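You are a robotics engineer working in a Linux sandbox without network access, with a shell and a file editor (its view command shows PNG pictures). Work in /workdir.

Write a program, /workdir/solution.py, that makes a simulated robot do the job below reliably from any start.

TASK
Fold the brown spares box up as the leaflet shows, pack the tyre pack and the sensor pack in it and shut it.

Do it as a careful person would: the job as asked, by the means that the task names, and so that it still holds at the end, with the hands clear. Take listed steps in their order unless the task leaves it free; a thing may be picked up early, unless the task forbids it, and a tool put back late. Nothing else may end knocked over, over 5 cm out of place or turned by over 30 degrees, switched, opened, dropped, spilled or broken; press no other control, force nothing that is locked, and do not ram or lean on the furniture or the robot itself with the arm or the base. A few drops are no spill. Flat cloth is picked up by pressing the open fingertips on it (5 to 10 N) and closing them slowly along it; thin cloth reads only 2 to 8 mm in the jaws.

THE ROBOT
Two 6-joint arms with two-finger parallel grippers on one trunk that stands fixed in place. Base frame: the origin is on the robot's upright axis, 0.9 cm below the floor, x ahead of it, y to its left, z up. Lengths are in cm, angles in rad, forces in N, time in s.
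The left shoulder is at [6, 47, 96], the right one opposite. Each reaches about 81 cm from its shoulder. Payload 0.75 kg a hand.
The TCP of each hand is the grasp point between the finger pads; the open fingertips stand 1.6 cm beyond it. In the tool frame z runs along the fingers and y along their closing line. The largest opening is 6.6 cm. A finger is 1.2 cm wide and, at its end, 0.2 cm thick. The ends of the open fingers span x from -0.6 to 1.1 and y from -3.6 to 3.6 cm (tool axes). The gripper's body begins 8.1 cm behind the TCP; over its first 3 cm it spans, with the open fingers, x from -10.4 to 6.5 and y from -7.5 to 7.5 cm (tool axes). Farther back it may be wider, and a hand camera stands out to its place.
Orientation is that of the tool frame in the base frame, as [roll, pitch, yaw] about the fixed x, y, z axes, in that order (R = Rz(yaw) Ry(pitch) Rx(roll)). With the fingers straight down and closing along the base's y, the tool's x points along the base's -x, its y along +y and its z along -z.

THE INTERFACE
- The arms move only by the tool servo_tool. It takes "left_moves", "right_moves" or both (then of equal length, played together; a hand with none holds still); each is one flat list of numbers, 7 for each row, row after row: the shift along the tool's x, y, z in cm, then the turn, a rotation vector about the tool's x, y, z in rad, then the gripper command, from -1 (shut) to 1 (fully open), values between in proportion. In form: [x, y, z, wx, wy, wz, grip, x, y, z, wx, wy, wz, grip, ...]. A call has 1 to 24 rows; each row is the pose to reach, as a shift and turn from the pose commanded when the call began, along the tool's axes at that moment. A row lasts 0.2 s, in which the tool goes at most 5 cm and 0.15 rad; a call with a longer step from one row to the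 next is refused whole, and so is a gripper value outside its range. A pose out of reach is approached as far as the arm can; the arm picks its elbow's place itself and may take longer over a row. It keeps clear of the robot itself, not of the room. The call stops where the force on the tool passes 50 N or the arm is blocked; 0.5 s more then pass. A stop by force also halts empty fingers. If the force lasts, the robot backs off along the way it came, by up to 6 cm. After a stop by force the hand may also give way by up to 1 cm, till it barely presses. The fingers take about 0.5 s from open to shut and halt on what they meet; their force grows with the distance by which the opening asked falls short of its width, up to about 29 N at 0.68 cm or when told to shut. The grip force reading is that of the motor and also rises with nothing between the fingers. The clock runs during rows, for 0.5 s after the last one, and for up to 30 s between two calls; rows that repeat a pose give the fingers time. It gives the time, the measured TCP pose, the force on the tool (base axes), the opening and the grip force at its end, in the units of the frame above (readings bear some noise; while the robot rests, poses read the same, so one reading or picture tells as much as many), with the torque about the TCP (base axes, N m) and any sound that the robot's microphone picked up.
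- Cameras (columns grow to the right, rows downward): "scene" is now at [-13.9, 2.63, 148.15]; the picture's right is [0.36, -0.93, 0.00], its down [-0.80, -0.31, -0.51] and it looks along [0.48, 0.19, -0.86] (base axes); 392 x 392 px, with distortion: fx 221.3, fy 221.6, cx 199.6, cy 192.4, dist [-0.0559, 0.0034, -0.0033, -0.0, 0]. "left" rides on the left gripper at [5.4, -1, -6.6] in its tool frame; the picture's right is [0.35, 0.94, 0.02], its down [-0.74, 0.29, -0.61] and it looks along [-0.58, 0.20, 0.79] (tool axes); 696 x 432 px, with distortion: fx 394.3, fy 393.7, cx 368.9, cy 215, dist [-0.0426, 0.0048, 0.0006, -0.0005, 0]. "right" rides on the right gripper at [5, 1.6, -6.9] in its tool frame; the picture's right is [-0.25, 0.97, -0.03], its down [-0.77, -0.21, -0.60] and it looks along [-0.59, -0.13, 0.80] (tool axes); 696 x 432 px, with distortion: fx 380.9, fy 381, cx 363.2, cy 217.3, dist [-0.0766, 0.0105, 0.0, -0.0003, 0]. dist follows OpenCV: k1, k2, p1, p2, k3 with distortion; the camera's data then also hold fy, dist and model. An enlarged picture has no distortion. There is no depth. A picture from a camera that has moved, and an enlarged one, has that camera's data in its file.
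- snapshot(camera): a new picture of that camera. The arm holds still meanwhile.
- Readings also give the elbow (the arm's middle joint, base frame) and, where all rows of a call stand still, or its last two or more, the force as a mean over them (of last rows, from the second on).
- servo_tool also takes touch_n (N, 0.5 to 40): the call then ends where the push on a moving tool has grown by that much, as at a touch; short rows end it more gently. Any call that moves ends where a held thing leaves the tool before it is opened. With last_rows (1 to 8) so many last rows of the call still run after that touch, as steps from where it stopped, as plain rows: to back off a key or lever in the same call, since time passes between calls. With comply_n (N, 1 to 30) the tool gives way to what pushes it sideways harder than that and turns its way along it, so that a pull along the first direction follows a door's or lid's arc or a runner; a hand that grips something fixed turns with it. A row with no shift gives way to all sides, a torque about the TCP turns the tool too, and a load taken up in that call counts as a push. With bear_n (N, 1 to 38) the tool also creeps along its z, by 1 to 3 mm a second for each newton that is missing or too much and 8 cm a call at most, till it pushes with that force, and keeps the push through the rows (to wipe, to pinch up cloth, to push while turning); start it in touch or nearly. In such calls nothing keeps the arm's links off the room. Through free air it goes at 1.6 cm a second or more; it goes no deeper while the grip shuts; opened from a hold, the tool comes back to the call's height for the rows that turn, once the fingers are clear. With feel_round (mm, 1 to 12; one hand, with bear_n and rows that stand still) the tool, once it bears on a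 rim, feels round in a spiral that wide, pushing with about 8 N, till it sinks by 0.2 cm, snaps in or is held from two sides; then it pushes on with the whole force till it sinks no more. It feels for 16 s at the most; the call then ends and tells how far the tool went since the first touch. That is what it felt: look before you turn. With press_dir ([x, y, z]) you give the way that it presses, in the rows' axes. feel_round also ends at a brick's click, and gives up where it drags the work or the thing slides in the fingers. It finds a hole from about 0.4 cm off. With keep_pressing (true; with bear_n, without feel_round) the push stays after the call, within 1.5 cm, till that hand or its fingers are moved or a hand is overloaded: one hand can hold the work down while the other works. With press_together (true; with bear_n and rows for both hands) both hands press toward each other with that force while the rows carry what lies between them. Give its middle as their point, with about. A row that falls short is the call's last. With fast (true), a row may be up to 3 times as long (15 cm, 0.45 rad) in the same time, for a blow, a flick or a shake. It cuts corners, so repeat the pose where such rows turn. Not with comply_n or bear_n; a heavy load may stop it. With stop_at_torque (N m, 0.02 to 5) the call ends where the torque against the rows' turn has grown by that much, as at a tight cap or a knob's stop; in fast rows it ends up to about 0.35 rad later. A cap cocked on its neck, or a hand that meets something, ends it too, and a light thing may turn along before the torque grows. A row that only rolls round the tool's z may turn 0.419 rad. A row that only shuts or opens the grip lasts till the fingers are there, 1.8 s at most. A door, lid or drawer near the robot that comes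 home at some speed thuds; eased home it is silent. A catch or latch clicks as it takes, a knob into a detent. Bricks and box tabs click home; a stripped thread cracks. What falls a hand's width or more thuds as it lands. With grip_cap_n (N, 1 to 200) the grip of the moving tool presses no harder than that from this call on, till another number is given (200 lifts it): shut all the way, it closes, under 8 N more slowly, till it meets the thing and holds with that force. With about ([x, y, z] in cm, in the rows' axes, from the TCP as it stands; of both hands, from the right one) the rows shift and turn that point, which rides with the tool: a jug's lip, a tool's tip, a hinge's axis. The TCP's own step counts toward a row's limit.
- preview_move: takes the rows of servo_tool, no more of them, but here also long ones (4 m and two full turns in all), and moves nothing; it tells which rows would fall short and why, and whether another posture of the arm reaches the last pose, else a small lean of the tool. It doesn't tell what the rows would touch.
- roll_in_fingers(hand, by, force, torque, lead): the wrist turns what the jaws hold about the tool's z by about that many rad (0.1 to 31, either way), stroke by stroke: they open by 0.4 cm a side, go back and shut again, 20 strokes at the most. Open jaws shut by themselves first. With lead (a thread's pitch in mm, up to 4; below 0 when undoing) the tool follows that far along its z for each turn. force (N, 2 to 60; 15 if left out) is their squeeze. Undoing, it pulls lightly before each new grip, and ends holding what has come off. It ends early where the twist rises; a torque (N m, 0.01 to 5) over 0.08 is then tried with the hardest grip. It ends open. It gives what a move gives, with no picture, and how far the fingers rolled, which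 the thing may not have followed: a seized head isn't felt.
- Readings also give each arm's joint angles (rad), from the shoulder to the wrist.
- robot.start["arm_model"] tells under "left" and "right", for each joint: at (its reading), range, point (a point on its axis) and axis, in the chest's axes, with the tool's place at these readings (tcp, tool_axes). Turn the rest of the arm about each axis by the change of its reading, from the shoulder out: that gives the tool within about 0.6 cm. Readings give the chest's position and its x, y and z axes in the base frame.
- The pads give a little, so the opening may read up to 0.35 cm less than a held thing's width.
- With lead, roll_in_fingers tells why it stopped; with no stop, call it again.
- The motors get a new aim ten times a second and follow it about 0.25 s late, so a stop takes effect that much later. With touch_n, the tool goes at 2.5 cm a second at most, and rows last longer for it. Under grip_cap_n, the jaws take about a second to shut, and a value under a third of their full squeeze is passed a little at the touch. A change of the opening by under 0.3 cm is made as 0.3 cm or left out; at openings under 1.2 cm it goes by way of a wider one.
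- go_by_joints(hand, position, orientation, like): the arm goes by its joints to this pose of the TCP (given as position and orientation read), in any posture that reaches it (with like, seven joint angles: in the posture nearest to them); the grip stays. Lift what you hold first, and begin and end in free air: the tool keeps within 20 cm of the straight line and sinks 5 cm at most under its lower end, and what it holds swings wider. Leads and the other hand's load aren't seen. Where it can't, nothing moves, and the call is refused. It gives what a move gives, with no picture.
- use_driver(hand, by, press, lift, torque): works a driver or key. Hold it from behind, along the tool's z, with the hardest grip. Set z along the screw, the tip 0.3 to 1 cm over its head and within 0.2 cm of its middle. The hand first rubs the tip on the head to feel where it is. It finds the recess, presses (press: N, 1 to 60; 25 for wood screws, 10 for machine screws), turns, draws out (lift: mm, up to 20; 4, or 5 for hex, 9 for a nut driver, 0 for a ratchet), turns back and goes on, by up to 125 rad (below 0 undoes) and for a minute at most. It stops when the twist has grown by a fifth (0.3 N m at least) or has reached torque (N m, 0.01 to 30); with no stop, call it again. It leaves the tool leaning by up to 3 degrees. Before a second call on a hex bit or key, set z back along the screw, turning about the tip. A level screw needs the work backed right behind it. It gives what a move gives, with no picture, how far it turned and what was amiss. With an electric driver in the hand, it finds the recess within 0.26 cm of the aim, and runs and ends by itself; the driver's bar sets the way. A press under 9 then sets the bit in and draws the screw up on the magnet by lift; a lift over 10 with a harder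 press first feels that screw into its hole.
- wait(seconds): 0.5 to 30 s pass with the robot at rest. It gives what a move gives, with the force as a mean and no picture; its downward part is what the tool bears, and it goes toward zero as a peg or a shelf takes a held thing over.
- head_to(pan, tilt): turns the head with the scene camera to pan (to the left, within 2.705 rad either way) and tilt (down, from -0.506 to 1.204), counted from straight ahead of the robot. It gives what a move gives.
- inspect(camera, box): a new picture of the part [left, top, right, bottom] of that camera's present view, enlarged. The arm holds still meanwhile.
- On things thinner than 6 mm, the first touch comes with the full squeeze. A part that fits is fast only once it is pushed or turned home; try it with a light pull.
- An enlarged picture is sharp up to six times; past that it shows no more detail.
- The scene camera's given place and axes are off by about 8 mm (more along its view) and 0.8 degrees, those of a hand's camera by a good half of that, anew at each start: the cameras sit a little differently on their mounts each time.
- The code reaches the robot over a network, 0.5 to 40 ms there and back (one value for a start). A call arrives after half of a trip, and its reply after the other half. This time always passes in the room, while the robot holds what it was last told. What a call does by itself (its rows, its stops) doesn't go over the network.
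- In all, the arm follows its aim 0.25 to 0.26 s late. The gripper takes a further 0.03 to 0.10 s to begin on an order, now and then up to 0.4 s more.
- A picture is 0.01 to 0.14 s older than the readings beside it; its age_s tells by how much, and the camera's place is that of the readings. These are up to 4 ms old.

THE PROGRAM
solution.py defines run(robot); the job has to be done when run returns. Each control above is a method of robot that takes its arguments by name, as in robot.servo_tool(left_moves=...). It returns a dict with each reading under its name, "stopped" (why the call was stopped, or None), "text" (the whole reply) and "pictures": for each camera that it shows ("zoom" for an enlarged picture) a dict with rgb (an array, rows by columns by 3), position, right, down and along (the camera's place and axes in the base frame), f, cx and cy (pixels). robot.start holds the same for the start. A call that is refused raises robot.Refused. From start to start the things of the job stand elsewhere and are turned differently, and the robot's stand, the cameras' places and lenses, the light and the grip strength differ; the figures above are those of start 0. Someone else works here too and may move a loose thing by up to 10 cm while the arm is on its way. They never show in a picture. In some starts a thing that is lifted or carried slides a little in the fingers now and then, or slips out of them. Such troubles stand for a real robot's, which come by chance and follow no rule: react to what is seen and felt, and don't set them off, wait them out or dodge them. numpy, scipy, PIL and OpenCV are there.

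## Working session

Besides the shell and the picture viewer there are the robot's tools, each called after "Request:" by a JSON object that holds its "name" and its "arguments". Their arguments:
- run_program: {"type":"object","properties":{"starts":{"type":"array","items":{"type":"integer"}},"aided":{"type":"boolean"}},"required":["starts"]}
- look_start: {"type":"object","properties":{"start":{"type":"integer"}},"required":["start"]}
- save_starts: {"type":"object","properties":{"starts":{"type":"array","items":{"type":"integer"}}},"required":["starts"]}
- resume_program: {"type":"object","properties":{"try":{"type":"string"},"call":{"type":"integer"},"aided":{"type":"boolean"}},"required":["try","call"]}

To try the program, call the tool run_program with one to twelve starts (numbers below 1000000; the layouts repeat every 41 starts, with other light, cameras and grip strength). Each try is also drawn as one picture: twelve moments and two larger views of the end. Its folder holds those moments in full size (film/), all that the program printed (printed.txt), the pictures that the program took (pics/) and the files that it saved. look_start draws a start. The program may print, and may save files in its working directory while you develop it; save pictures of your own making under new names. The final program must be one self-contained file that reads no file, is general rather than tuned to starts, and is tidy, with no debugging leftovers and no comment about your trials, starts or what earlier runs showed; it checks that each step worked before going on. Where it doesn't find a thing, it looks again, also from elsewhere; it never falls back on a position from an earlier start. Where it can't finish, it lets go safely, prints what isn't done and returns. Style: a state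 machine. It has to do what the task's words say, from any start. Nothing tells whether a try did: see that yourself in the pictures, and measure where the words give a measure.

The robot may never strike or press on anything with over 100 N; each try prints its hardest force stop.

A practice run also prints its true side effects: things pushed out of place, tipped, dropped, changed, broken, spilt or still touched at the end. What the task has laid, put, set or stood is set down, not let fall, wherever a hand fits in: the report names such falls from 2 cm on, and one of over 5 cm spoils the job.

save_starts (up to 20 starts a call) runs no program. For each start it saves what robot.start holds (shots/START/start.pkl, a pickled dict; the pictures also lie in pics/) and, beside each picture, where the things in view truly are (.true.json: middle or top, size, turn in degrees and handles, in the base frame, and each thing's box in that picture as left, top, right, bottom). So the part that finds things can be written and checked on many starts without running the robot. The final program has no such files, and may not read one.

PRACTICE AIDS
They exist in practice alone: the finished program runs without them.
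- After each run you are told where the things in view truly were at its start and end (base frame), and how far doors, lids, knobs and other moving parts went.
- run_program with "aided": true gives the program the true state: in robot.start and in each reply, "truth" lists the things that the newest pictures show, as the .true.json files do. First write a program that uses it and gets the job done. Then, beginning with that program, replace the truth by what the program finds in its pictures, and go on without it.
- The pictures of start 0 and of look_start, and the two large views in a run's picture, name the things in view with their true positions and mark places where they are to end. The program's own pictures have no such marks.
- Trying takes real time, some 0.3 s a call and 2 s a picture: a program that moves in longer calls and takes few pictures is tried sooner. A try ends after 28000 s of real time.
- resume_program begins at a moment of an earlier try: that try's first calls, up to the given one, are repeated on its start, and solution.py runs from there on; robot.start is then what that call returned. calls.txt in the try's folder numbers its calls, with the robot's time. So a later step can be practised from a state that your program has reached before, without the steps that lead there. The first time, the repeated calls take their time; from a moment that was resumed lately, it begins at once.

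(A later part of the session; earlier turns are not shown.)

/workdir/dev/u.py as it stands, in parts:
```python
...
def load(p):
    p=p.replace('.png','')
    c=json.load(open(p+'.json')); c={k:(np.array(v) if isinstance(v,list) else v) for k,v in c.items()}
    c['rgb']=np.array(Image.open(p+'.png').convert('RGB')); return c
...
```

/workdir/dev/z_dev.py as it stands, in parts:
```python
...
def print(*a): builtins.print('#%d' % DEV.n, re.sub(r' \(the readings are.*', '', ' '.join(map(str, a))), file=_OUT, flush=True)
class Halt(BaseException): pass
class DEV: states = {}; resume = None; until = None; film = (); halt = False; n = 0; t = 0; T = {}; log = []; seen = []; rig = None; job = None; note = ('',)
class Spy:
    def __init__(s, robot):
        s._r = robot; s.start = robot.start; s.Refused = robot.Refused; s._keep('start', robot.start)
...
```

Request:
{"name": "run_program", "arguments": {"starts": [165,166,167,168,177,179,181,183,184,185], "aided": true}}

```text
start 165: the program ran to its end; ended at 1216 s after 665 calls; force stops 0; side effects: none; picture: runs/156_start165/film.png
truly, at the start (base frame, cm): brown spares box middle [46.5, 9.8, 74.0], turned -9.0 degrees; tyre pack middle [38.0, -14.6, 74.7], turned -71.0 degrees; brown spares box inside top [46.6, 10.0, 74.1], turned -9.0 degrees; sensor pack middle [33.5, -27.1, 74.7], turned -150.0 degrees; brown spares box left side middle [35.4, 11.6, 74.0], turned to 0.0 degrees (shut 90.0, open 0.0); brown spares box left back ear middle [37.1, 22.7, 74.0], turned to 0.0 degrees (shut 90.0, open 0.0); brown spares box left front ear middle [33.6, 0.5, 74.0], turned to -0.0 degrees (shut 90.0, open 0.0); brown spares box back wall middle [48.3, 21.0, 74.0], turned to -0.0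 degrees (shut 90.0, open 0.0); brown spares box front wall middle [44.8, -1.3, 74.0], turned to -0.0 degrees (shut 90.0, open 0.0); brown spares box left lid wing middle [39.9, 33.6, 74.0], turned to 0.0 degrees (shut 90.0, open 0.0); brown spares box wall top middle [44.3, -4.3, 74.0], turned to -0.0 degrees (shut 90.0, open 0.0); brown spares box inner wall middle [43.9, -7.2, 74.0], turned to -0.0 degrees (shut 90.0, open 0.0); brown spares box lid middle [50.0, 31.7, 74.0], turned to 0.0 degrees (shut 90.0, open 0.0); brown spares box right side middle [57.7, 8.1, 74.0], turned to -0.0 degrees (shut 90.0, open 0.0); brown spares box right back ear middle [59.5, 19.2, 74.0], turned to 0.0 degrees (shut 90.0, open 0.0); brown spares box right front ear middle [56.0, -3.0, 74.0], turned to -0.0 degrees (shut 90.0, open 0.0)
truly, at the end (base frame, cm): brown spares box middle [39.8, -7.4, 74.0], turned 1.0 degrees; brown spares box inside top [39.8, -7.2, 74.1], turned 1.0 degrees; brown spares box wall top middle [40.0, -15.8, 79.3], turned to 86.8 degrees (shut 90.0, open 0.0); brown spares box left front ear middle [34.2, -15.8, 76.7], turned to 89.6 degrees (shut 90.0, open 0.0); brown spares box front wall middle [40.0, -16.1, 76.6], turned to 89.5 degrees (shut 90.0, open 0.0); brown spares box inner wall middle [40.0, -15.4, 76.7], turned to 92.4 degrees (shut 90.0, open 0.0); brown spares box lid flap middle [39.9, -15.0, 77.0], turned to 88.5 degrees (shut 90.0, open 0.0); brown spares box right front ear middle [45.7, -15.7, 76.7], turned to 89.6 degrees (shut 90.0, open 0.0)
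truly, parts that move: brown spares box left side turns from 90 (shut) to 0 (open) degrees: 0 at the start, 0 to 144.5 on the way, 89.3 at the end; brown spares box left back ear turns from 90 (shut) to 0 (open) degrees: 0 at the start, -23.1 to 158.8 on the way, 92.1 at the end; brown spares box left front ear turns from 90 (shut) to 0 (open) degrees: -0 at the start, -23.1 to 148.3 on the way, 89.6 at the end; brown spares box back wall turns from 90 (shut) to 0 (open) degrees: -0 at the start, -2.6 to 90.5 on the way, 88.7 at the end; brown spares box front wall turns from 90 (shut) to 0 (open) degrees: -0 at the start, -0 to 92 on the way, 89.5 at the end; brown spares box left lid wing turns from 90 (shut) to 0 (open) degrees: 0 at the start, 0 to 158 on the way, 93.8 at the end; brown spares box wall top turns from 90 (shut) to 0 (open) degrees: -0 at the start, -0 to 99.3 on the way, 86.8 at the end; brown spares box inner wall turns from 90 (shut) to 0 (open) degrees: -0 at the start, -0 to 111.3 on the way, 92.4 at the end

start 166: the program ran to its end; ended at 1240 s after 674 calls; force stops 0; side effects: none; picture: runs/156_start166/film.png
truly, at the start (base frame, cm): brown spares box middle [30.7, 18.8, 75.0], turned 6.0 degrees; tyre pack middle [48.1, -8.4, 75.7], turned 109.0 degrees; brown spares box inside top [30.7, 18.9, 75.2], turned 6.0 degrees; sensor pack middle [36.5, -4.9, 75.8], turned 66.0 degrees; brown spares box inner wall middle [32.5, 1.6, 75.0], turned to -0.0 degrees (shut 90.0, open 0.0); brown spares box wall top middle [32.2, 4.5, 75.0], turned to -0.0 degrees (shut 90.0, open 0.0); brown spares box front wall middle [31.9, 7.5, 75.0], turned to -0.0 degrees (shut 90.0, open 0.0); brown spares box back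 wall middle [29.6, 30.0, 75.0], turned to -0.0 degrees (shut 90.0, open 0.0); brown spares box right front ear middle [43.1, 8.7, 75.0], turned to -0.0 degrees (shut 90.0, open 0.0); brown spares box right back ear middle [40.8, 31.1, 75.0], turned to 0.0 degrees (shut 90.0, open 0.0); brown spares box left front ear middle [20.7, 6.4, 75.0], turned to -0.0 degrees (shut 90.0, open 0.0); brown spares box right side middle [42.0, 19.9, 75.0], turned to -0.0 degrees (shut 90.0, open 0.0); brown spares box lid middle [28.4, 40.8, 75.0], turned to 0.0 degrees (shut 90.0, open 0.0); brown spares box left side middle [19.5, 17.6, 75.0], turned to -0.0 degrees (shut 90.0, open 0.0); spares box leaflet middle [60.7, 25.9, 88.1], turned -86.0 degrees; brown spares box right lid wing middle [38.6, 42.2, 75.0], turned to 0.0 degrees (shut 90.0, open 0.0)
truly, at the end (base frame, cm): brown spares box middle [39.2, -8.0, 75.0], turned 13.0 degrees; brown spares box wall top middle [41.1, -16.1, 80.4], turned to 81.9 degrees (shut 90.0, open 0.0); brown spares box front wall middle [41.2, -16.4, 77.7], turned to 89.5 degrees (shut 90.0, open 0.0); spares box leaflet middle [61.1, 25.8, 88.1], turned -86.0 degrees; brown spares box inner wall middle [41.0, -15.7, 77.8], turned to 97.2 degrees (shut 90.0, open 0.0); brown spares box lid flap middle [40.9, -15.3, 78.1], turned to 87.5 degrees (shut 90.0, open 0.0)
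truly, parts that move: brown spares box inner wall turns from 90 (shut) to 0 (open) degrees: -0 at the start, -0.2 to 110.8 on the way, 97.2 at the end; brown spares box wall top turns from 90 (shut) to 0 (open) degrees: -0 at the start, -0.3 to 98.5 on the way, 81.9 at the end; brown spares box front wall turns from 90 (shut) to 0 (open) degrees: -0 at the start, -0 to 90.7 on the way, 89.5 at the end; brown spares box back wall turns from 90 (shut) to 0 (open) degrees: -0 at the start, -3.2 to 90.5 on the way, 87.7 at the end; brown spares box right front ear turns from 90 (shut) to 0 (open) degrees: -0 at the start, -12.8 to 137.7 on the way, 89.6 at the end; brown spares box right back ear turns from 90 (shut) to 0 (open) degrees: 0 at the start, -12.8 to 147 on the way, 89.6 at the end; brown spares box left front ear turns from 90 (shut) to 0 (open) degrees: -0 at the start, -27.9 to 147.3 on the way, 89.6 at the end; brown spares box right side turns from 90 (shut) to 0 (open) degrees: -0 at the start, -0 to 140.8 on the way, 89.3 at the end

start 167: the program ran to its end; ended at 1084 s after 597 calls; force stops 0; side effects: none; picture: runs/156_start167/film.png
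truly, at the start (base frame, cm): brown spares box middle [42.1, 2.8, 75.0], turned -10.0 degrees; tyre pack middle [34.6, -28.0, 75.7], turned -159.0 degrees; brown spares box inside top [42.1, 3.0, 75.2], turned -10.0 degrees; sensor pack middle [57.8, -31.5, 75.8], turned 72.0 degrees; brown spares box inner wall middle [39.1, -14.1, 75.0], turned to -0.0 degrees (shut 90.0, open 0.0); brown spares box wall top middle [39.6, -11.3, 75.0], turned to -0.0 degrees (shut 90.0, open 0.0); brown spares box front wall middle [40.1, -8.3, 75.0], turned to -0.0 degrees (shut 90.0, open 0.0); brown spares box right front ear middle [51.2, -10.2, 75.0], turned to -0.0 degrees (shut 90.0, open 0.0); brown spares box left side middle [30.9, 4.8, 75.0], turned to -0.0 degrees (shut 90.0, open 0.0); brown spares box left front ear middle [29.0, -6.3, 75.0], turned to -0.0 degrees (shut 90.0, open 0.0); brown spares box left back ear middle [32.9, 15.9, 75.0], turned to 0.0 degrees (shut 90.0, open 0.0); brown spares box back wall middle [44.1, 14.0, 75.0], turned to -0.0 degrees (shut 90.0, open 0.0); brown spares box right side middle [53.2, 0.9, 75.0], turned to -0.0 degrees (shut 90.0, open 0.0); brown spares box left lid wing middle [35.9, 26.8, 75.0], turned to 0.0 degrees (shut 90.0, open 0.0); brown spares box lid middle [46.0, 24.6, 75.0], turned to 0.0 degrees (shut 90.0, open 0.0); brown spares box right back ear middle [55.2, 11.9, 75.0], turned to 0.0 degrees (shut 90.0, open 0.0)
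truly, at the end (base frame, cm): brown spares box middle [39.7, -6.5, 75.0], turned -7.0 degrees; tyre pack middle [36.2, -5.4, 76.0], turned -101.0 degrees; brown spares box inside top [39.7, -6.3, 75.2], turned -7.0 degrees; brown spares box wall top middle [38.7, -14.8, 80.4], turned to 81.5 degrees (shut 90.0, open 0.0); brown spares box front wall middle [38.6, -15.1, 77.7], turned to 89.5 degrees (shut 90.0, open 0.0); brown spares box left front ear middle [33.0, -14.1, 77.7], turned to 89.6 degrees (shut 90.0, open 0.0); brown spares box inner wall middle [38.7, -14.4, 77.8], turned to 97.6 degrees (shut 90.0, open 0.0); brown spares box lid flap middle [38.8, -14.0, 78.3], turned to 88.6 degrees (shut 90.0, open 0.0); brown spares box right front ear middle [44.4, -15.5, 77.7], turned to 89.6 degrees (shut 90.0, open 0.0)
truly, parts that move: brown spares box inner wall turns from 90 (shut) to 0 (open) degrees: -0 at the start, -0 to 110.1 on the way, 97.6 at the end; brown spares box wall top turns from 90 (shut) to 0 (open) degrees: -0 at the start, -0 to 98.8 on the way, 81.5 at the end; brown spares box front wall turns from 90 (shut) to 0 (open) degrees: -0 at the start, -0 to 92 on the way, 89.5 at the end; brown spares box right front ear turns from 90 (shut) to 0 (open) degrees: -0 at the start, -16.9 to 139 on the way, 89.6 at the end; brown spares box left side turns from 90 (shut) to 0 (open) degrees: -0 at the start, -0.1 to 145.2 on the way, 89.2 at the end; brown spares box left front ear turns from 90 (shut) to 0 (open) degrees: -0 at the start, -25 to 148.6 on the way, 89.6 at the end; brown spares box left back ear turns from 90 (shut) to 0 (open) degrees: 0 at the start, -25 to 156.2 on the way, 89.5 at the end; brown spares box back wall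 turns from 90 (shut) to 0 (open) degrees: -0 at the start, -3.2 to 90.5 on the way, 88.3 at the end

start 168: the program ran to its end; ended at 1154 s after 643 calls; force stops 0; side effects: none; picture: runs/156_start168/film.png
truly, at the start (base frame, cm): brown spares box middle [43.3, 7.8, 74.1], turned 16.0 degrees; tyre pack middle [51.6, -22.8, 74.8], turned 85.0 degrees; brown spares box inside top [43.2, 8.0, 74.2], turned 16.0 degrees; sensor pack middle [34.8, -28.1, 74.8], turned -169.0 degrees; brown spares box left side middle [32.4, 4.6, 74.1], turned to -0.0 degrees (shut 90.0, open 0.0); brown spares box left back ear middle [29.3, 15.4, 74.1], turned to 0.0 degrees (shut 90.0, open 0.0); brown spares box back wall middle [40.1, 18.7, 74.1], turned to -0.0 degrees (shut 90.0, open 0.0); brown spares box left front ear middle [35.6, -6.2, 74.1], turned to -0.0 degrees (shut 90.0, open 0.0); brown spares box left lid wing middle [27.1, 26.5, 74.1], turned to 0.0 degrees (shut 90.0, open 0.0); brown spares box lid middle [37.1, 29.0, 74.1], turned to 0.0 degrees (shut 90.0, open 0.0); brown spares box front wall middle [46.4, -3.1, 74.1], turned to -0.0 degrees (shut 90.0, open 0.0); brown spares box inner wall middle [48.1, -8.8, 74.1], turned to -0.0 degrees (shut 90.0, open 0.0); brown spares box right side middle [54.1, 11.0, 74.1], turned to -0.0 degrees (shut 90.0, open 0.0); brown spares box wall top middle [47.3, -5.9, 74.1], turned to -0.0 degrees (shut 90.0, open 0.0); brown spares box right back ear middle [51.0, 21.8, 74.1], turned to 0.0 degrees (shut 90.0, open 0.0); brown spares box right lid wing middle [46.9, 32.2, 74.1], turned to 0.0 degrees (shut 90.0, open 0.0)
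truly, at the end (base frame, cm): brown spares box middle [40.1, -1.8, 74.1], turned 6.0 degrees; tyre pack middle [37.3, -2.2, 75.1], turned 96.0 degrees; sensor pack middle [43.2, -1.4, 75.1], turned -83.0 degrees
truly, parts that move: brown spares box left side turns from 90 (shut) to 0 (open) degrees: -0 at the start, -0 to 145.8 on the way, 89.3 at the end; brown spares box left back ear turns from 90 (shut) to 0 (open) degrees: 0 at the start, -26.6 to 154.5 on the way, 91.6 at the end; brown spares box back wall turns from 90 (shut) to 0 (open) degrees: -0 at the start, -3.1 to 90.5 on the way, 88.9 at the end; brown spares box left front ear turns from 90 (shut) to 0 (open) degrees: -0 at the start, -26.6 to 147.7 on the way, 89.6 at the end; brown spares box left lid wing turns from 90 (shut) to 0 (open) degrees: 0 at the start, 0 to 161.1 on the way, 95.7 at the end; brown spares box lid turns from 90 (shut) to 0 (open) degrees: 0 at the start, 0 to 91.4 on the way, 91.4 at the end; brown spares box front wall turns from 90 (shut) to 0 (open) degrees: -0 at the start, -0 to 91.9 on the way, 89.5 at the end; brown spares box inner wall turns from 90 (shut) to 0 (open) degrees: -0 at the start, -0 to 111.9 on the way, 92.4 at the end

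start 177: the program ran to its end; ended at 1233 s after 691 calls; force stops 1, the hardest at 50 N; side effects: none; picture: runs/156_start177/film.png
truly, at the start (base frame, cm): brown spares box middle [32.4, 9.2, 73.2], turned -16.0 degrees; tyre pack middle [50.5, -21.5, 74.0], turned -26.0 degrees; brown spares box inside top [32.5, 9.4, 73.3], turned -16.0 degrees; sensor pack middle [30.5, -18.0, 73.9], turned 65.0 degrees; brown spares box inner wall middle [27.7, -7.4, 73.2], turned to -0.0 degrees (shut 90.0, open 0.0); brown spares box wall top middle [28.5, -4.6, 73.2], turned to -0.0 degrees (shut 90.0, open 0.0); brown spares box right front ear middle [40.2, -4.7, 73.2], turned to -0.0 degrees (shut 90.0, open 0.0); brown spares box front wall middle [29.3, -1.7, 73.2], turned to -0.0 degrees (shut 90.0, open 0.0); brown spares box left side middle [21.5, 12.3, 73.2], turned to -0.0 degrees (shut 90.0, open 0.0); brown spares box back wall middle [35.5, 20.1, 73.2], turned to -0.0 degrees (shut 90.0, open 0.0); brown spares box left back ear middle [24.6, 23.1, 73.2], turned to 0.0 degrees (shut 90.0, open 0.0); brown spares box right side middle [43.3, 6.1, 73.2], turned to -0.0 degrees (shut 90.0, open 0.0); brown spares box right back ear middle [46.3, 17.0, 73.2], turned to 0.0 degrees (shut 90.0, open 0.0); brown spares box lid middle [38.4, 30.5, 73.2], turned to 0.0 degrees (shut 90.0, open 0.0); brown spares box left lid wing middle [28.6, 33.6, 73.2], turned to 0.0 degrees (shut 90.0, open 0.0); brown spares box right lid wing middle [48.4, 28.1, 73.2], turned to 0.0 degrees (shut 90.0, open 0.0)
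truly, at the end (base frame, cm): brown spares box middle [44.2, -5.1, 73.2], turned 5.0 degrees; brown spares box inside top [44.2, -4.9, 73.3], turned 5.0 degrees; sensor pack middle [47.3, -4.6, 74.2], turned 95.0 degrees; brown spares box left front ear middle [39.2, -13.9, 75.8], turned to 89.6 degrees (shut 90.0, open 0.0); brown spares box wall top middle [44.9, -13.4, 78.5], turned to 80.2 degrees (shut 90.0, open 0.0)
truly, parts that move: brown spares box inner wall turns from 90 (shut) to 0 (open) degrees: -0 at the start, -0 to 114.6 on the way, 98.9 at the end; brown spares box wall top turns from 90 (shut) to 0 (open) degrees: -0 at the start, -0 to 98.9 on the way, 80.2 at the end; brown spares box right front ear turns from 90 (shut) to 0 (open) degrees: -0 at the start, -12.4 to 139.5 on the way, 89.6 at the end; brown spares box front wall turns from 90 (shut) to 0 (open) degrees: -0 at the start, -0 to 92.3 on the way, 89.5 at the end; brown spares box left side turns from 90 (shut) to 0 (open) degrees: -0 at the start, -0.1 to 146.5 on the way, 89.3 at the end; brown spares box back wall turns from 90 (shut) to 0 (open) degrees: -0 at the start, -3 to 90.6 on the way, 87.9 at the end; brown spares box left back ear turns from 90 (shut) to 0 (open) degrees: 0 at the start, -27.9 to 161.2 on the way, 91.4 at the end; brown spares box right side turns from 90 (shut) to 0 (open) degrees: -0 at the start, -0 to 140.6 on the way, 89.3 at the end

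start 179: the program ran to its end; ended at 1110 s after 613 calls; force stops 0; side effects: none; picture: runs/156_start179/film.png
truly, at the start (base frame, cm): brown spares box middle [36.1, 11.3, 75.0], turned -2.0 degrees; tyre pack middle [46.7, -19.3, 75.7], turned 137.0 degrees; brown spares box inside top [36.1, 11.5, 75.2], turned -2.0 degrees; sensor pack middle [57.9, -11.5, 75.8], turned 85.0 degrees; brown spares box left side middle [24.8, 11.7, 75.0], turned to -0.0 degrees (shut 90.0, open 0.0); brown spares box back wall middle [36.5, 22.6, 75.0], turned to -0.0 degrees (shut 90.0, open 0.0); brown spares box front wall middle [35.7, 0.0, 75.0], turned to -0.0 degrees (shut 90.0, open 0.0); brown spares box left back ear middle [25.2, 22.9, 75.0], turned to 0.0 degrees (shut 90.0, open 0.0); brown spares box right side middle [47.4, 10.9, 75.0], turned to -0.0 degrees (shut 90.0, open 0.0); brown spares box left front ear middle [24.4, 0.4, 75.0], turned to -0.0 degrees (shut 90.0, open 0.0); brown spares box wall top middle [35.6, -3.0, 75.0], turned to -0.0 degrees (shut 90.0, open 0.0); brown spares box right back ear middle [47.7, 22.2, 75.0], turned to 0.0 degrees (shut 90.0, open 0.0); brown spares box inner wall middle [35.5, -5.9, 75.0], turned to -0.0 degrees (shut 90.0, open 0.0); brown spares box right front ear middle [47.0, -0.3, 75.0], turned to -0.0 degrees (shut 90.0, open 0.0); brown spares box lid middle [36.8, 33.4, 75.0], turned to 0.0 degrees (shut 90.0, open 0.0); brown spares box left lid wing middle [26.6, 34.1, 75.0], turned to 0.0 degrees (shut 90.0, open 0.0)
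truly, at the end (base frame, cm): brown spares box middle [39.6, -6.6, 75.0], turned -3.0 degrees; tyre pack middle [36.6, -6.1, 76.0], turned -94.0 degrees; brown spares box inside top [39.6, -6.4, 75.2], turned -3.0 degrees; sensor pack middle [42.6, -6.7, 76.1], turned 87.0 degrees; brown spares box wall top middle [39.1, -15.0, 80.3], turned to 86.9 degrees (shut 90.0, open 0.0); brown spares box left front ear middle [33.4, -14.6, 77.7], turned to 89.6 degrees (shut 90.0, open 0.0); brown spares box front wall middle [39.1, -15.3, 77.7], turned to 89.5 degrees (shut 90.0, open 0.0); brown spares box inner wall middle [39.2, -14.6, 77.7], turned to 92.3 degrees (shut 90.0, open 0.0); brown spares box lid flap middle [39.2, -14.2, 78.3], turned to 89.8 degrees (shut 90.0, open 0.0); brown spares box right front ear middle [44.9, -15.3, 77.7], turned to 89.6 degrees (shut 90.0, open 0.0); spares box leaflet middle [69.1, 30.5, 88.1], turned -83.0 degrees
truly, parts that move: brown spares box left side turns from 90 (shut) to 0 (open) degrees: -0 at the start, -0.1 to 145.4 on the way, 89.2 at the end; brown spares box back wall turns from 90 (shut) to 0 (open) degrees: -0 at the start, -3.1 to 90.5 on the way, 89.3 at the end; brown spares box front wall turns from 90 (shut) to 0 (open) degrees: -0 at the start, -0 to 91.7 on the way, 89.5 at the end; brown spares box left back ear turns from 90 (shut) to 0 (open) degrees: 0 at the start, -25.6 to 155.9 on the way, 89.6 at the end; brown spares box right side turns from 90 (shut) to 0 (open) degrees: -0 at the start, -0 to 142.5 on the way, 89.2 at the end; brown spares box left front ear turns from 90 (shut) to 0 (open) degrees: -0 at the start, -25.6 to 145.8 on the way, 89.6 at the end; brown spares box wall top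 turns from 90 (shut) to 0 (open) degrees: -0 at the start, -0 to 95.1 on the way, 86.9 at the end; brown spares box right back ear turns from 90 (shut) to 0 (open) degrees: 0 at the start, -17.5 to 152.2 on the way, 90.1 at the end

start 181: the program ran to its end; ended at 1121 s after 616 calls; force stops 0; side effects: none; picture: runs/156_start181/film.png
truly, at the start (base frame, cm): brown spares box middle [41.1, 6.8, 74.9], turned 3.0 degrees; tyre pack middle [51.0, -18.3, 75.6], turned 11.0 degrees; brown spares box inside top [41.1, 6.9, 75.0], turned 3.0 degrees; sensor pack middle [30.1, -17.4, 75.6], turned -112.0 degrees; brown spares box inner wall middle [42.1, -10.5, 74.9], turned to -0.0 degrees (shut 90.0, open 0.0); brown spares box left side middle [29.8, 6.1, 74.9], turned to -0.0 degrees (shut 90.0, open 0.0); brown spares box left back ear middle [29.2, 17.3, 74.9], turned to 0.0 degrees (shut 90.0, open 0.0); brown spares box wall top middle [42.0, -7.5, 74.9], turned to -0.0 degrees (shut 90.0, open 0.0); brown spares box back wall middle [40.5, 18.1, 74.9], turned to -0.0 degrees (shut 90.0, open 0.0); brown spares box left front ear middle [30.5, -5.1, 74.9], turned to -0.0 degrees (shut 90.0, open 0.0); brown spares box front wall middle [41.8, -4.5, 74.9], turned to -0.0 degrees (shut 90.0, open 0.0); brown spares box left lid wing middle [29.5, 28.6, 74.9], turned to 0.0 degrees (shut 90.0, open 0.0); brown spares box right side middle [52.4, 7.4, 74.9], turned to -0.0 degrees (shut 90.0, open 0.0); brown spares box lid middle [39.8, 28.9, 74.9], turned to 0.0 degrees (shut 90.0, open 0.0); brown spares box right back ear middle [51.7, 18.7, 74.9], turned to 0.0 degrees (shut 90.0, open 0.0); brown spares box right front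 ear middle [53.1, -3.8, 74.9], turned to -0.0 degrees (shut 90.0, open 0.0)
truly, at the end (base frame, cm): brown spares box middle [38.8, -8.3, 74.9], turned -6.0 degrees; tyre pack middle [36.0, -8.2, 75.9], turned 83.0 degrees; brown spares box inside top [38.8, -8.2, 75.0], turned -6.0 degrees; sensor pack middle [41.9, -8.8, 75.9], turned -97.0 degrees; brown spares box wall top middle [37.9, -16.6, 80.2], turned to 83.7 degrees (shut 90.0, open 0.0); brown spares box front wall middle [37.9, -17.0, 77.5], turned to 89.5 degrees (shut 90.0, open 0.0); brown spares box left front ear middle [32.2, -16.0, 77.5], turned to 89.6 degrees (shut 90.0, open 0.0); brown spares box inner wall middle [37.9, -16.3, 77.6], turned to 95.5 degrees (shut 90.0, open 0.0); brown spares box lid flap middle [38.0, -15.8, 78.1], turned to 88.0 degrees (shut 90.0, open 0.0); brown spares box right front ear middle [43.6, -17.2, 77.5], turned to 89.6 degrees (shut 90.0, open 0.0)
truly, parts that move: brown spares box inner wall turns from 90 (shut) to 0 (open) degrees: -0 at the start, -0.2 to 108.1 on the way, 95.5 at the end; brown spares box left side turns from 90 (shut) to 0 (open) degrees: -0 at the start, -0 to 144.3 on the way, 89.7 at the end; brown spares box left back ear turns from 90 (shut) to 0 (open) degrees: 0 at the start, -22.4 to 158.5 on the way, 92.5 at the end; brown spares box wall top turns from 90 (shut) to 0 (open) degrees: -0 at the start, -0.3 to 98.6 on the way, 83.7 at the end; brown spares box back wall turns from 90 (shut) to 0 (open) degrees: -0 at the start, -3.2 to 90.6 on the way, 87.8 at the end; brown spares box left front ear turns from 90 (shut) to 0 (open) degrees: -0 at the start, -22.5 to 147.8 on the way, 89.6 at the end; brown spares box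 front wall turns from 90 (shut) to 0 (open) degrees: -0 at the start, -0 to 91.2 on the way, 89.5 at the end; brown spares box left lid wing turns from 90 (shut) to 0 (open) degrees: 0 at the start, 0 to 157.9 on the way, 93.8 at the end

start 183: the program ran to its end; ended at 1219 s after 679 calls; force stops 0; side effects: none; picture: runs/156_start183/film.png
truly, at the start (base frame, cm): brown spares box middle [31.2, 11.1, 73.9], turned 5.0 degrees; tyre pack middle [43.9, -13.5, 74.6], turned -33.0 degrees; brown spares box inside top [31.2, 11.3, 74.0], turned 5.0 degrees; sensor pack middle [33.2, -37.3, 74.6], turned 112.0 degrees; brown spares box right side middle [42.5, 12.0, 73.9], turned to -0.0 degrees (shut 90.0, open 0.0); brown spares box inner wall middle [32.6, -6.1, 73.9], turned to -0.0 degrees (shut 90.0, open 0.0); brown spares box back wall middle [30.3, 22.4, 73.9], turned to -0.0 degrees (shut 90.0, open 0.0); brown spares box front wall middle [32.1, -0.2, 73.9], turned to -0.0 degrees (shut 90.0, open 0.0); brown spares box right back ear middle [41.6, 23.2, 73.9], turned to 0.0 degrees (shut 90.0, open 0.0); brown spares box right front ear middle [43.4, 0.8, 73.9], turned to -0.0 degrees (shut 90.0, open 0.0); brown spares box left side middle [20.0, 10.2, 73.9], turned to -0.0 degrees (shut 90.0, open 0.0); brown spares box wall top middle [32.4, -3.2, 73.9], turned to -0.0 degrees (shut 90.0, open 0.0); brown spares box lid middle [29.5, 33.1, 73.9], turned to 0.0 degrees (shut 90.0, open 0.0); brown spares box right lid wing middle [39.7, 34.3, 73.9], turned to 0.0 degrees (shut 90.0, open 0.0); spares box leaflet middle [66.0, 15.6, 87.0], turned -68.0 degrees; brown spares box lid flap middle [28.7, 43.4, 73.9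], turned to 0.0 degrees (shut 90.0, open 0.0)
truly, at the end (base frame, cm): brown spares box middle [40.3, -8.0, 73.9], turned 10.0 degrees; brown spares box inside top [40.2, -7.8, 74.0], turned 10.0 degrees; brown spares box wall top middle [41.8, -16.2, 79.2], turned to 87.2 degrees (shut 90.0, open 0.0); brown spares box front wall middle [41.8, -16.5, 76.5], turned to 89.5 degrees (shut 90.0, open 0.0); brown spares box inner wall middle [41.7, -15.8, 76.6], turned to 92.0 degrees (shut 90.0, open 0.0); brown spares box lid flap middle [41.6, -15.4, 76.8], turned to 86.9 degrees (shut 90.0, open 0.0)
truly, parts that move: brown spares box right side turns from 90 (shut) to 0 (open) degrees: -0 at the start, -0 to 139.9 on the way, 91.2 at the end; brown spares box inner wall turns from 90 (shut) to 0 (open) degrees: -0 at the start, -0 to 112.5 on the way, 92 at the end; brown spares box back wall turns from 90 (shut) to 0 (open) degrees: -0 at the start, -3.2 to 90.5 on the way, 87.7 at the end; brown spares box front wall turns from 90 (shut) to 0 (open) degrees: -0 at the start, -0 to 92.1 on the way, 89.5 at the end; brown spares box right back ear turns from 90 (shut) to 0 (open) degrees: 0 at the start, -11 to 153.5 on the way, 90.6 at the end; brown spares box right front ear turns from 90 (shut) to 0 (open) degrees: -0 at the start, -11 to 141 on the way, 89.6 at the end; brown spares box left side turns from 90 (shut) to 0 (open) degrees: -0 at the start, -0 to 145.7 on the way, 89.4 at the end; brown spares box wall top turns from 90 (shut) to 0 (open) degrees: -0 at the start, -0 to 100.5 on the way, 87.2 at the end

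start 184: the program ran to its end; ended at 1229 s after 683 calls; force stops 0; side effects: none; picture: runs/156_start184/film.png
truly, at the start (base frame, cm): brown spares box middle [46.8, 6.4, 74.7], turned 15.0 degrees; tyre pack middle [41.2, -22.8, 75.5], turned -135.0 degrees; brown spares box inside top [46.8, 6.6, 74.9], turned 15.0 degrees; sensor pack middle [36.6, -13.8, 75.5], turned -15.0 degrees; brown spares box left front ear middle [38.7, -7.4, 74.7], turned to -0.0 degrees (shut 90.0, open 0.0); brown spares box left back ear middle [33.0, 14.4, 74.7], turned to 0.0 degrees (shut 90.0, open 0.0); brown spares box inner wall middle [51.2, -10.3, 74.7], turned to -0.0 degrees (shut 90.0, open 0.0); brown spares box left side middle [35.9, 3.5, 74.7], turned to -0.0 degrees (shut 90.0, open 0.0); brown spares box wall top middle [50.4, -7.5, 74.7], turned to -0.0 degrees (shut 90.0, open 0.0); brown spares box front wall middle [49.7, -4.6, 74.7], turned to -0.0 degrees (shut 90.0, open 0.0); brown spares box back wall middle [43.9, 17.3, 74.7], turned to -0.0 degrees (shut 90.0, open 0.0); brown spares box left lid wing middle [31.2, 25.5, 74.7], turned to 0.0 degrees (shut 90.0, open 0.0); brown spares box lid middle [41.2, 27.8, 74.7], turned to 0.0 degrees (shut 90.0, open 0.0); brown spares box right back ear middle [54.9, 20.1, 74.7], turned to 0.0 degrees (shut 90.0, open 0.0); brown spares box right front ear middle [60.6, -1.6, 74.7], turned to -0.0 degrees (shut 90.0, open 0.0); brown spares box right side middle [57.8, 9.3, 74.7], turned to -0.0 degrees (shut 90.0, open 0.0)
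truly, at the end (base frame, cm): brown spares box middle [38.6, -0.5, 74.7], turned -3.0 degrees; brown spares box inside top [38.6, -0.3, 74.9], turned -3.0 degrees
truly, parts that move: brown spares box left front ear turns from 90 (shut) to 0 (open) degrees: -0 at the start, -27.9 to 147.8 on the way, 89.6 at the end; brown spares box left back ear turns from 90 (shut) to 0 (open) degrees: 0 at the start, -27.9 to 158.5 on the way, 91.2 at the end; brown spares box inner wall turns from 90 (shut) to 0 (open) degrees: -0 at the start, -0 to 112.1 on the way, 92.3 at the end; brown spares box left side turns from 90 (shut) to 0 (open) degrees: -0 at the start, -0 to 146.2 on the way, 89.2 at the end; brown spares box wall top turns from 90 (shut) to 0 (open) degrees: -0 at the start, -0 to 98.6 on the way, 86.9 at the end; brown spares box front wall turns from 90 (shut) to 0 (open) degrees: -0 at the start, -0 to 92 on the way, 89.5 at the end; brown spares box back wall turns from 90 (shut) to 0 (open) degrees: -0 at the start, -3.2 to 90.6 on the way, 87.7 at the end; brown spares box left lid wing turns from 90 (shut) to 0 (open) degrees: 0 at the start, 0 to 157.6 on the way, 90 at the end

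start 185: the program ran to its end; ended at 1096 s after 605 calls; force stops 0; side effects: none; picture: runs/156_start185/film.png
truly, at the start (base frame, cm): brown spares box middle [34.5, 15.0, 74.6], turned 7.0 degrees; tyre pack middle [37.8, -24.2, 75.4], turned -149.0 degrees; brown spares box inside top [34.5, 15.2, 74.8], turned 7.0 degrees; sensor pack middle [52.2, -17.1, 75.3], turned -148.0 degrees; brown spares box inner wall middle [36.7, -2.1, 74.6], turned to -0.0 degrees (shut 90.0, open 0.0); brown spares box front wall middle [35.9, 3.8, 74.6], turned to -0.0 degrees (shut 90.0, open 0.0); brown spares box wall top middle [36.3, 0.8, 74.6], turned to -0.0 degrees (shut 90.0, open 0.0); brown spares box left side middle [23.3, 13.5, 74.6], turned to -0.0 degrees (shut 90.0, open 0.0); brown spares box left front ear middle [24.7, 2.4, 74.6], turned to -0.0 degrees (shut 90.0, open 0.0); brown spares box right side middle [45.7, 16.5, 74.6], turned to -0.0 degrees (shut 90.0, open 0.0); brown spares box right front ear middle [47.1, 5.3, 74.6], turned to -0.0 degrees (shut 90.0, open 0.0); brown spares box back wall middle [33.0, 26.2, 74.6], turned to -0.0 degrees (shut 90.0, open 0.0); brown spares box left back ear middle [21.8, 24.7, 74.6], turned to 0.0 degrees (shut 90.0, open 0.0); brown spares box right back ear middle [44.2, 27.6, 74.6], turned to 0.0 degrees (shut 90.0, open 0.0); brown spares box lid middle [31.6, 36.9, 74.6], turned to 0.0 degrees (shut 90.0, open 0.0); brown spares box left lid wing middle [21.4, 35.9, 74.6], turned to 0.0 degrees (shut 90.0, open 0.0)
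truly, at the end (base frame, cm): brown spares box middle [39.7, -8.1, 74.6], turned 1.0 degrees; tyre pack middle [37.0, -7.9, 75.7], turned -89.0 degrees; brown spares box inside top [39.7, -7.9, 74.8], turned 1.0 degrees; sensor pack middle [43.0, -7.9, 75.6], turned -89.0 degrees; brown spares box wall top middle [39.9, -16.4, 80.0], turned to 82.2 degrees (shut 90.0, open 0.0); brown spares box left front ear middle [34.1, -16.5, 77.3], turned to 89.6 degrees (shut 90.0, open 0.0); brown spares box front wall middle [39.9, -16.7, 77.3], turned to 89.5 degrees (shut 90.0, open 0.0); brown spares box inner wall middle [39.9, -16.0, 77.4], turned to 96.9 degrees (shut 90.0, open 0.0); brown spares box lid flap middle [39.9, -15.6, 77.6], turned to 87.1 degrees (shut 90.0, open 0.0); brown spares box right front ear middle [45.6, -16.3, 77.3], turned to 89.6 degrees (shut 90.0, open 0.0)
truly, parts that move: brown spares box inner wall turns from 90 (shut) to 0 (open) degrees: -0 at the start, -0 to 112 on the way, 96.9 at the end; brown spares box front wall turns from 90 (shut) to 0 (open) degrees: -0 at the start, -0 to 92.3 on the way, 89.5 at the end; brown spares box wall top turns from 90 (shut) to 0 (open) degrees: -0 at the start, -0 to 98.8 on the way, 82.2 at the end; brown spares box left side turns from 90 (shut) to 0 (open) degrees: -0 at the start, -0 to 146.7 on the way, 89.3 at the end; brown spares box left front ear turns from 90 (shut) to 0 (open) degrees: -0 at the start, -27.9 to 147.4 on the way, 89.6 at the end; brown spares box right side turns from 90 (shut) to 0 (open) degrees: -0 at the start, -0 to 140.5 on the way, 89.3 at the end; brown spares box right front ear turns from 90 (shut) to 0 (open) degrees: -0 at the start, -12.1 to 138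 on the way, 89.6 at the end; brown spares box back wall turns from 90 (shut) to 0 (open) degrees: -0 at the start, -3.2 to 90.5 on the way, 87.7 at the end
```

```bash
cd /workdir && dev/o 10 0 >/dev/null; dev/z 156
```

```text
156_start165 cs ct sh ct3- lid fsl nsl fs ns nbe fbe nfe ffe fwl sh front roll lock lock lock !click,click nw fw nbe lid bwl flap bw pt ps shut {#665 The box is folded, packed and shut.} NF {#665 sim 1213 real 1317 cpu 90}
156_start166 ct cs sh sh ct6- lid lid fsl sh nsl fs sh ns nbe fbe nfe ffe fwl front roll !click,click nbe nw sh fw lid bwl flap bw pt ps shut {#674 The box is folded, packed and shut.} NF {#674 sim 1237 real 1331 cpu 87}
156_start167 ct sh ct3- lid fsl nsl fs ns nbe fbe nfe ffe fwl front roll !click,click sh nw fw lid bwl flap bw pt {#543 pack: the tyre pack has moved} pt ps shut {#597 The box is folded, packed and shut.} NF {#597 sim 1082 real 1180 cpu 81}
156_start168 cs ct sh ct5- lid cs sh fsl nsl fs ns nbe fbe nfe ffe fwl front roll lock !click,click nw fw lid sh bwl flap bw pt ps shut {#643 The box is folded, packed and shut.} NF {#643 sim 1152 real 1248 cpu 85}
156_start177 {#19 refused left [ 1.44  0.29  2.11 -1.21  0.91 -2.37] [ 1.19  0.22  2.08  0.22  0.75 -1.44]} !#21MSG"stopped(lefthand):thearmwasblocke {#21 one view is left out: stopped (left hand): the arm was blocked (arm near the robot's body); the commanded } !#64MSG"stopped(righthand):theforceonthet {#64 one view is left out: stopped (right hand): the force on the tool passed its limit at 50 N} ct cs sh sh ct5- lid sh fsl nsl fs ns nbe fbe nfe ffe fwl front roll roll !click,click nw fw lid sh nbe bwl flap bw pt ps shut {#691 The box is folded, packed and shut.} NF {#691 sim 1230 real 1364 cpu 88}
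156_start179 ct sh ct5- lid fsl cs sh nsl fs ns nbe fbe nfe ffe fwl front roll lock !click,click sh nw fw lid bwl flap bw pt ps shut {#613 The box is folded, packed and shut.} NF {#613 sim 1108 real 1184 cpu 83}
156_start181 ct cs sh ct5- lid fsl nsl fs ns nbe fbe nfe ffe sh fwl front roll !click,click nbe nw fw lid bwl flap bw pt ps shut {#616 The box is folded, packed and shut.} NF {#616 sim 1119 real 1205 cpu 83}
156_start183 cs ct sh sh ct5- lid fsl sh nsl fs ns nbe {#331 refused left [-0.13 -0.33  2.13  0.06  1.29 -0.18] [ 0.95  0.45  1.87 -2.   -0.34  1.49]} fbe nfe ffe fwl front roll lock !click,click nw sh fw lid nbe bwl flap bw pt {#625 pack: stopped in row 6 (right hand): the held thing left the tool; the commanded pose is now the measured} pt ps shut {#679 The box is folded, packed and shut.} NF {#679 sim 1217 real 1332 cpu 90}
156_start184 ct cs sh ct3- lid sh fsl nsl fs ns nbe fbe nfe ffe fwl front ct roll lock !click,click nw fw ct lid nbe sh bwl flap bw pt ps shut {#683 The box is folded, packed and shut.} NF {#683 sim 1226 real 1307 cpu 90}
156_start185 {#51 one view is left out: the blank is not clear in the picture} ct cs sh ct3- lid fsl nsl fs ns nbe fbe nfe ffe fwl front roll !click,click sh nw fw lid bwl flap bw pt ps shut {#605 The box is folded, packed and shut.} NF {#605 sim 1093 real 1210 cpu 81}
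```

```bash
cd /workdir && cat > dev/wt.py <<'E'
import pickle,glob,sys
for f in sorted(glob.glob('/tmp/data/%s*.pkl'%sys.argv[1])):
    L=pickle.load(open(f,'rb')); last=None; o=[]
    for e in L:
        n='brown spares box wall top'
        if n in e['seen']:
            a=e['T'][n]['now']
            if a>70 and (last is None or abs(a-last)>1): o.append('%s:%s=%.0f'%(e['note'][1] if len(e['note'])>1 else '',e['note'][0][:5],a)); last=a
    print(f[-16:-4],' | '.join(o))
E
python3 dev/wt.py 156; head -12 runs/156_start177/out.txt | cut -c1-250; cat src/g_calib.py
```

```text
156_start165 lock:see_b=77 | lock:see_b=90 | flap:see_b=88
156_start166 roll:see_b=80 | flap:see_b=82
156_start167 roll:see_b=80 | flap:see_b=81
156_start168 roll:see_b=77 | lock:see_b=90 | back wall lift:check=89 | shut:check=87
156_start177 roll:see_b=81
156_start179 roll:see_b=76 | lock:see_b=90 | near wing:see_b=88 | back wall:see_b=87
156_start181 roll:see_b=81 | flap:see_b=83
156_start183 roll:see_b=79 | lock:see_b=90 | far wing:see_b=89 | back wall:see_b=87
156_start184 roll:see_b=79 | lock:see_b=90 | near back ear:see_b=89 | flap:check=88
156_start185 roll:see_b=80 | flap:see_b=82
#19 refused left [ 1.44  0.29  2.11 -1.21  0.91 -2.37] [ 1.19  0.22  2.08  0.22  0.75 -1.44]
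#21   MSG ["stopped (left hand): the arm was blocked (arm near the robot's body); the commanded pose is now the measured one"]
#21 one view is left out: stopped (left hand): the arm was blocked (arm near the robot's body); the commanded pose is now the measured one
#64   MSG ["stopped (right hand): the force on the tool passed its limit at 50 N
#64 one view is left out: stopped (right hand): the force on the tool passed its limit at 50 N
#78 cal [-0.25 -0.22 -0.23 -0.07]
#78 leaflet [59.  6.] 4
#83 at 32.2 9.1 -16 > clear t[ 50. -22.]
#98 > clear s[ 30. -18.]
#113 > shift 41 -10 6
#130 at 38.9 -2.0 -6 > shift 41 -12 6
#147 at 42.2 -12.9 6 > calibrate t[ 51. -38.]
# ---------------------------------------------------------------- calibration on the flat blank

VIEWS_PER_HAND = 10
ERROR_SPREAD = vec(1.5, 1.5, 1.5, 3, 3, 3, 0.4, 0.4, 0.6, 0.5, 0.5, 0.5)
POSE_SCATTER = vec(0.04, 0.04, 0.04, 0.1, 0.1, 0.1)


@dataclass
class Sighting:
    """A hand's camera as the blank shows it to stand, in the box frame, at the read joints."""
    hand: str
    joints: np.ndarray
    mount: Frame
    camera: Frame
    weight: np.ndarray


def viewpoints(hand, mount, place, room):
    """Safe poses that show the blank and tell the most about the arm's errors, as a short tour."""
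    options = []
    for along, aside, tilt, roll, distance in itertools.product(
            (-14, -7, 0, 10, 22), (-35, -15, 0, 35), (5, 28, 50, 65), range(-150, 151, 50), (21, 28)):
        target = place(vec(0, along, 0))
        R = attitude(bearing(target - shoulder(hand)) + aside, tilt) @ turn(EZ, roll)
        gaze = R @ mount.R[:, 2]
        eye = target - distance * gaze
        key = Key(eye + R @ (FINGERTIP - mount.p), R)
        hull = np.r_[key.p + HAND_HULL @ R.T, [key.p]]
        if (gaze[2] < -0.62 and hull[:, 2].min() > room.height + 8 and key.p[0] > 24
                and room.off_leaflet(hull).min() > 6 and room.hand_margin(hand, *stacked([key])) > 2
                and posture_margins(hand, *stacked([key]))[0] > 2.5):
            joints = solve_arm(hand, key.p, R)[0]
            _, points, axes = links(hand, joints)
            by_joint = np.r_[np.radians(np.cross(axes, eye - points)).T, axes.T]
            effect = np.c_[by_joint, np.kron(np.eye(2), R @ mount.R), np.eye(6)[:, [0, 1, 2, 5]]]
            options.append((key, joints, effect / POSE_SCATTER[:, None]))
    if len(options) < VIEWS_PER_HAND:
        raise Trouble(f'the {hand} hand cannot look at the blank')
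    known, chosen = np.diag(np.r_[ERROR_SPREAD, 3, 3, 3, 3] ** -2.0), []
    for _ in range(VIEWS_PER_HAND):
        gains = np.linalg.slogdet([known + effect.T @ effect for *_, effect in options])[1]
        chosen.append(options.pop(gains.argmax()))
        known = known + chosen[-1][2].T @ chosen[-1][2]
    return [key for key, joints, _ in sorted(chosen, key=lambda option: option[1][5])]


def sight_blank(rig, hand, box):
    picture, mount = rig.look_from(hand)
    information = locate_camera(picture, box)
    rig.card_colours[hand] = card_colour(picture, box)
    spread = 4 * np.linalg.inv(information) + np.diag(POSE_SCATTER ** 2)
    return Sighting(hand, rig.arms[hand].read_joints, mount, box.place.inverse() @ picture.camera,
                    np.linalg.cholesky(np.linalg.inv(spread)).T)


def adjust(sightings, place):
    """The arms' errors and the blank's place that explain the sightings, and each one's misfit."""
    def unpack(values):
        return (dict(zip(SIDE, values[4:].reshape(2, 12))),
                place.nudged(vec(*values[:3], 0, 0, values[3])))

    def misses(values):
        errors, blank = unpack(values)
        return np.array([s.weight @ (blank @ s.camera).change_to(
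            (links(s.hand, s.joints + np.radians(errors[s.hand][:6]))[0] @ s.mount)
            .nudged(errors[s.hand][6:])) for s in sightings])

    spread = np.r_[5, 5, 5, 5, ERROR_SPREAD, ERROR_SPREAD]
    fit = least_squares(lambda values: np.r_[misses(values).ravel(), values / spread], np.zeros(28))
    return *unpack(fit.x), np.sqrt((misses(fit.x) ** 2).mean(1))


def calibrate_arms(rig, box):
    """Finds the errors of the arms' joints and cameras, and gives the blank's true place."""
    sightings = []
    for hand in SIDE:
        rig.play([Fly(hand, parked(hand)), move(hand, parked(hand).opened(FULL_OPENING))])
        for key in viewpoints(hand, rig.look_from(hand)[1], box.place, rig.room):
            try:
                rig.fly(hand, key)
                rig.call('wait', seconds=0.5)
                sightings.append(sight_blank(rig, hand, box))
            except Trouble as trouble:
                print(f'one view is left out: {trouble}')
        rig.park()
    while min(sum(s.hand == hand for s in sightings) for hand in SIDE) >= 6:
        errors, place, misfits = adjust(sightings, box.place)
        if misfits.max() < 2.5:
            for hand, arm in rig.arms.items():
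                arm.zero_errors, arm.camera_error = np.radians(errors[hand][:6]), errors[hand][6:]
            return box.at(place)
        del sightings[misfits.argmax()]
    raise Trouble('the views of the blank disagree')
```

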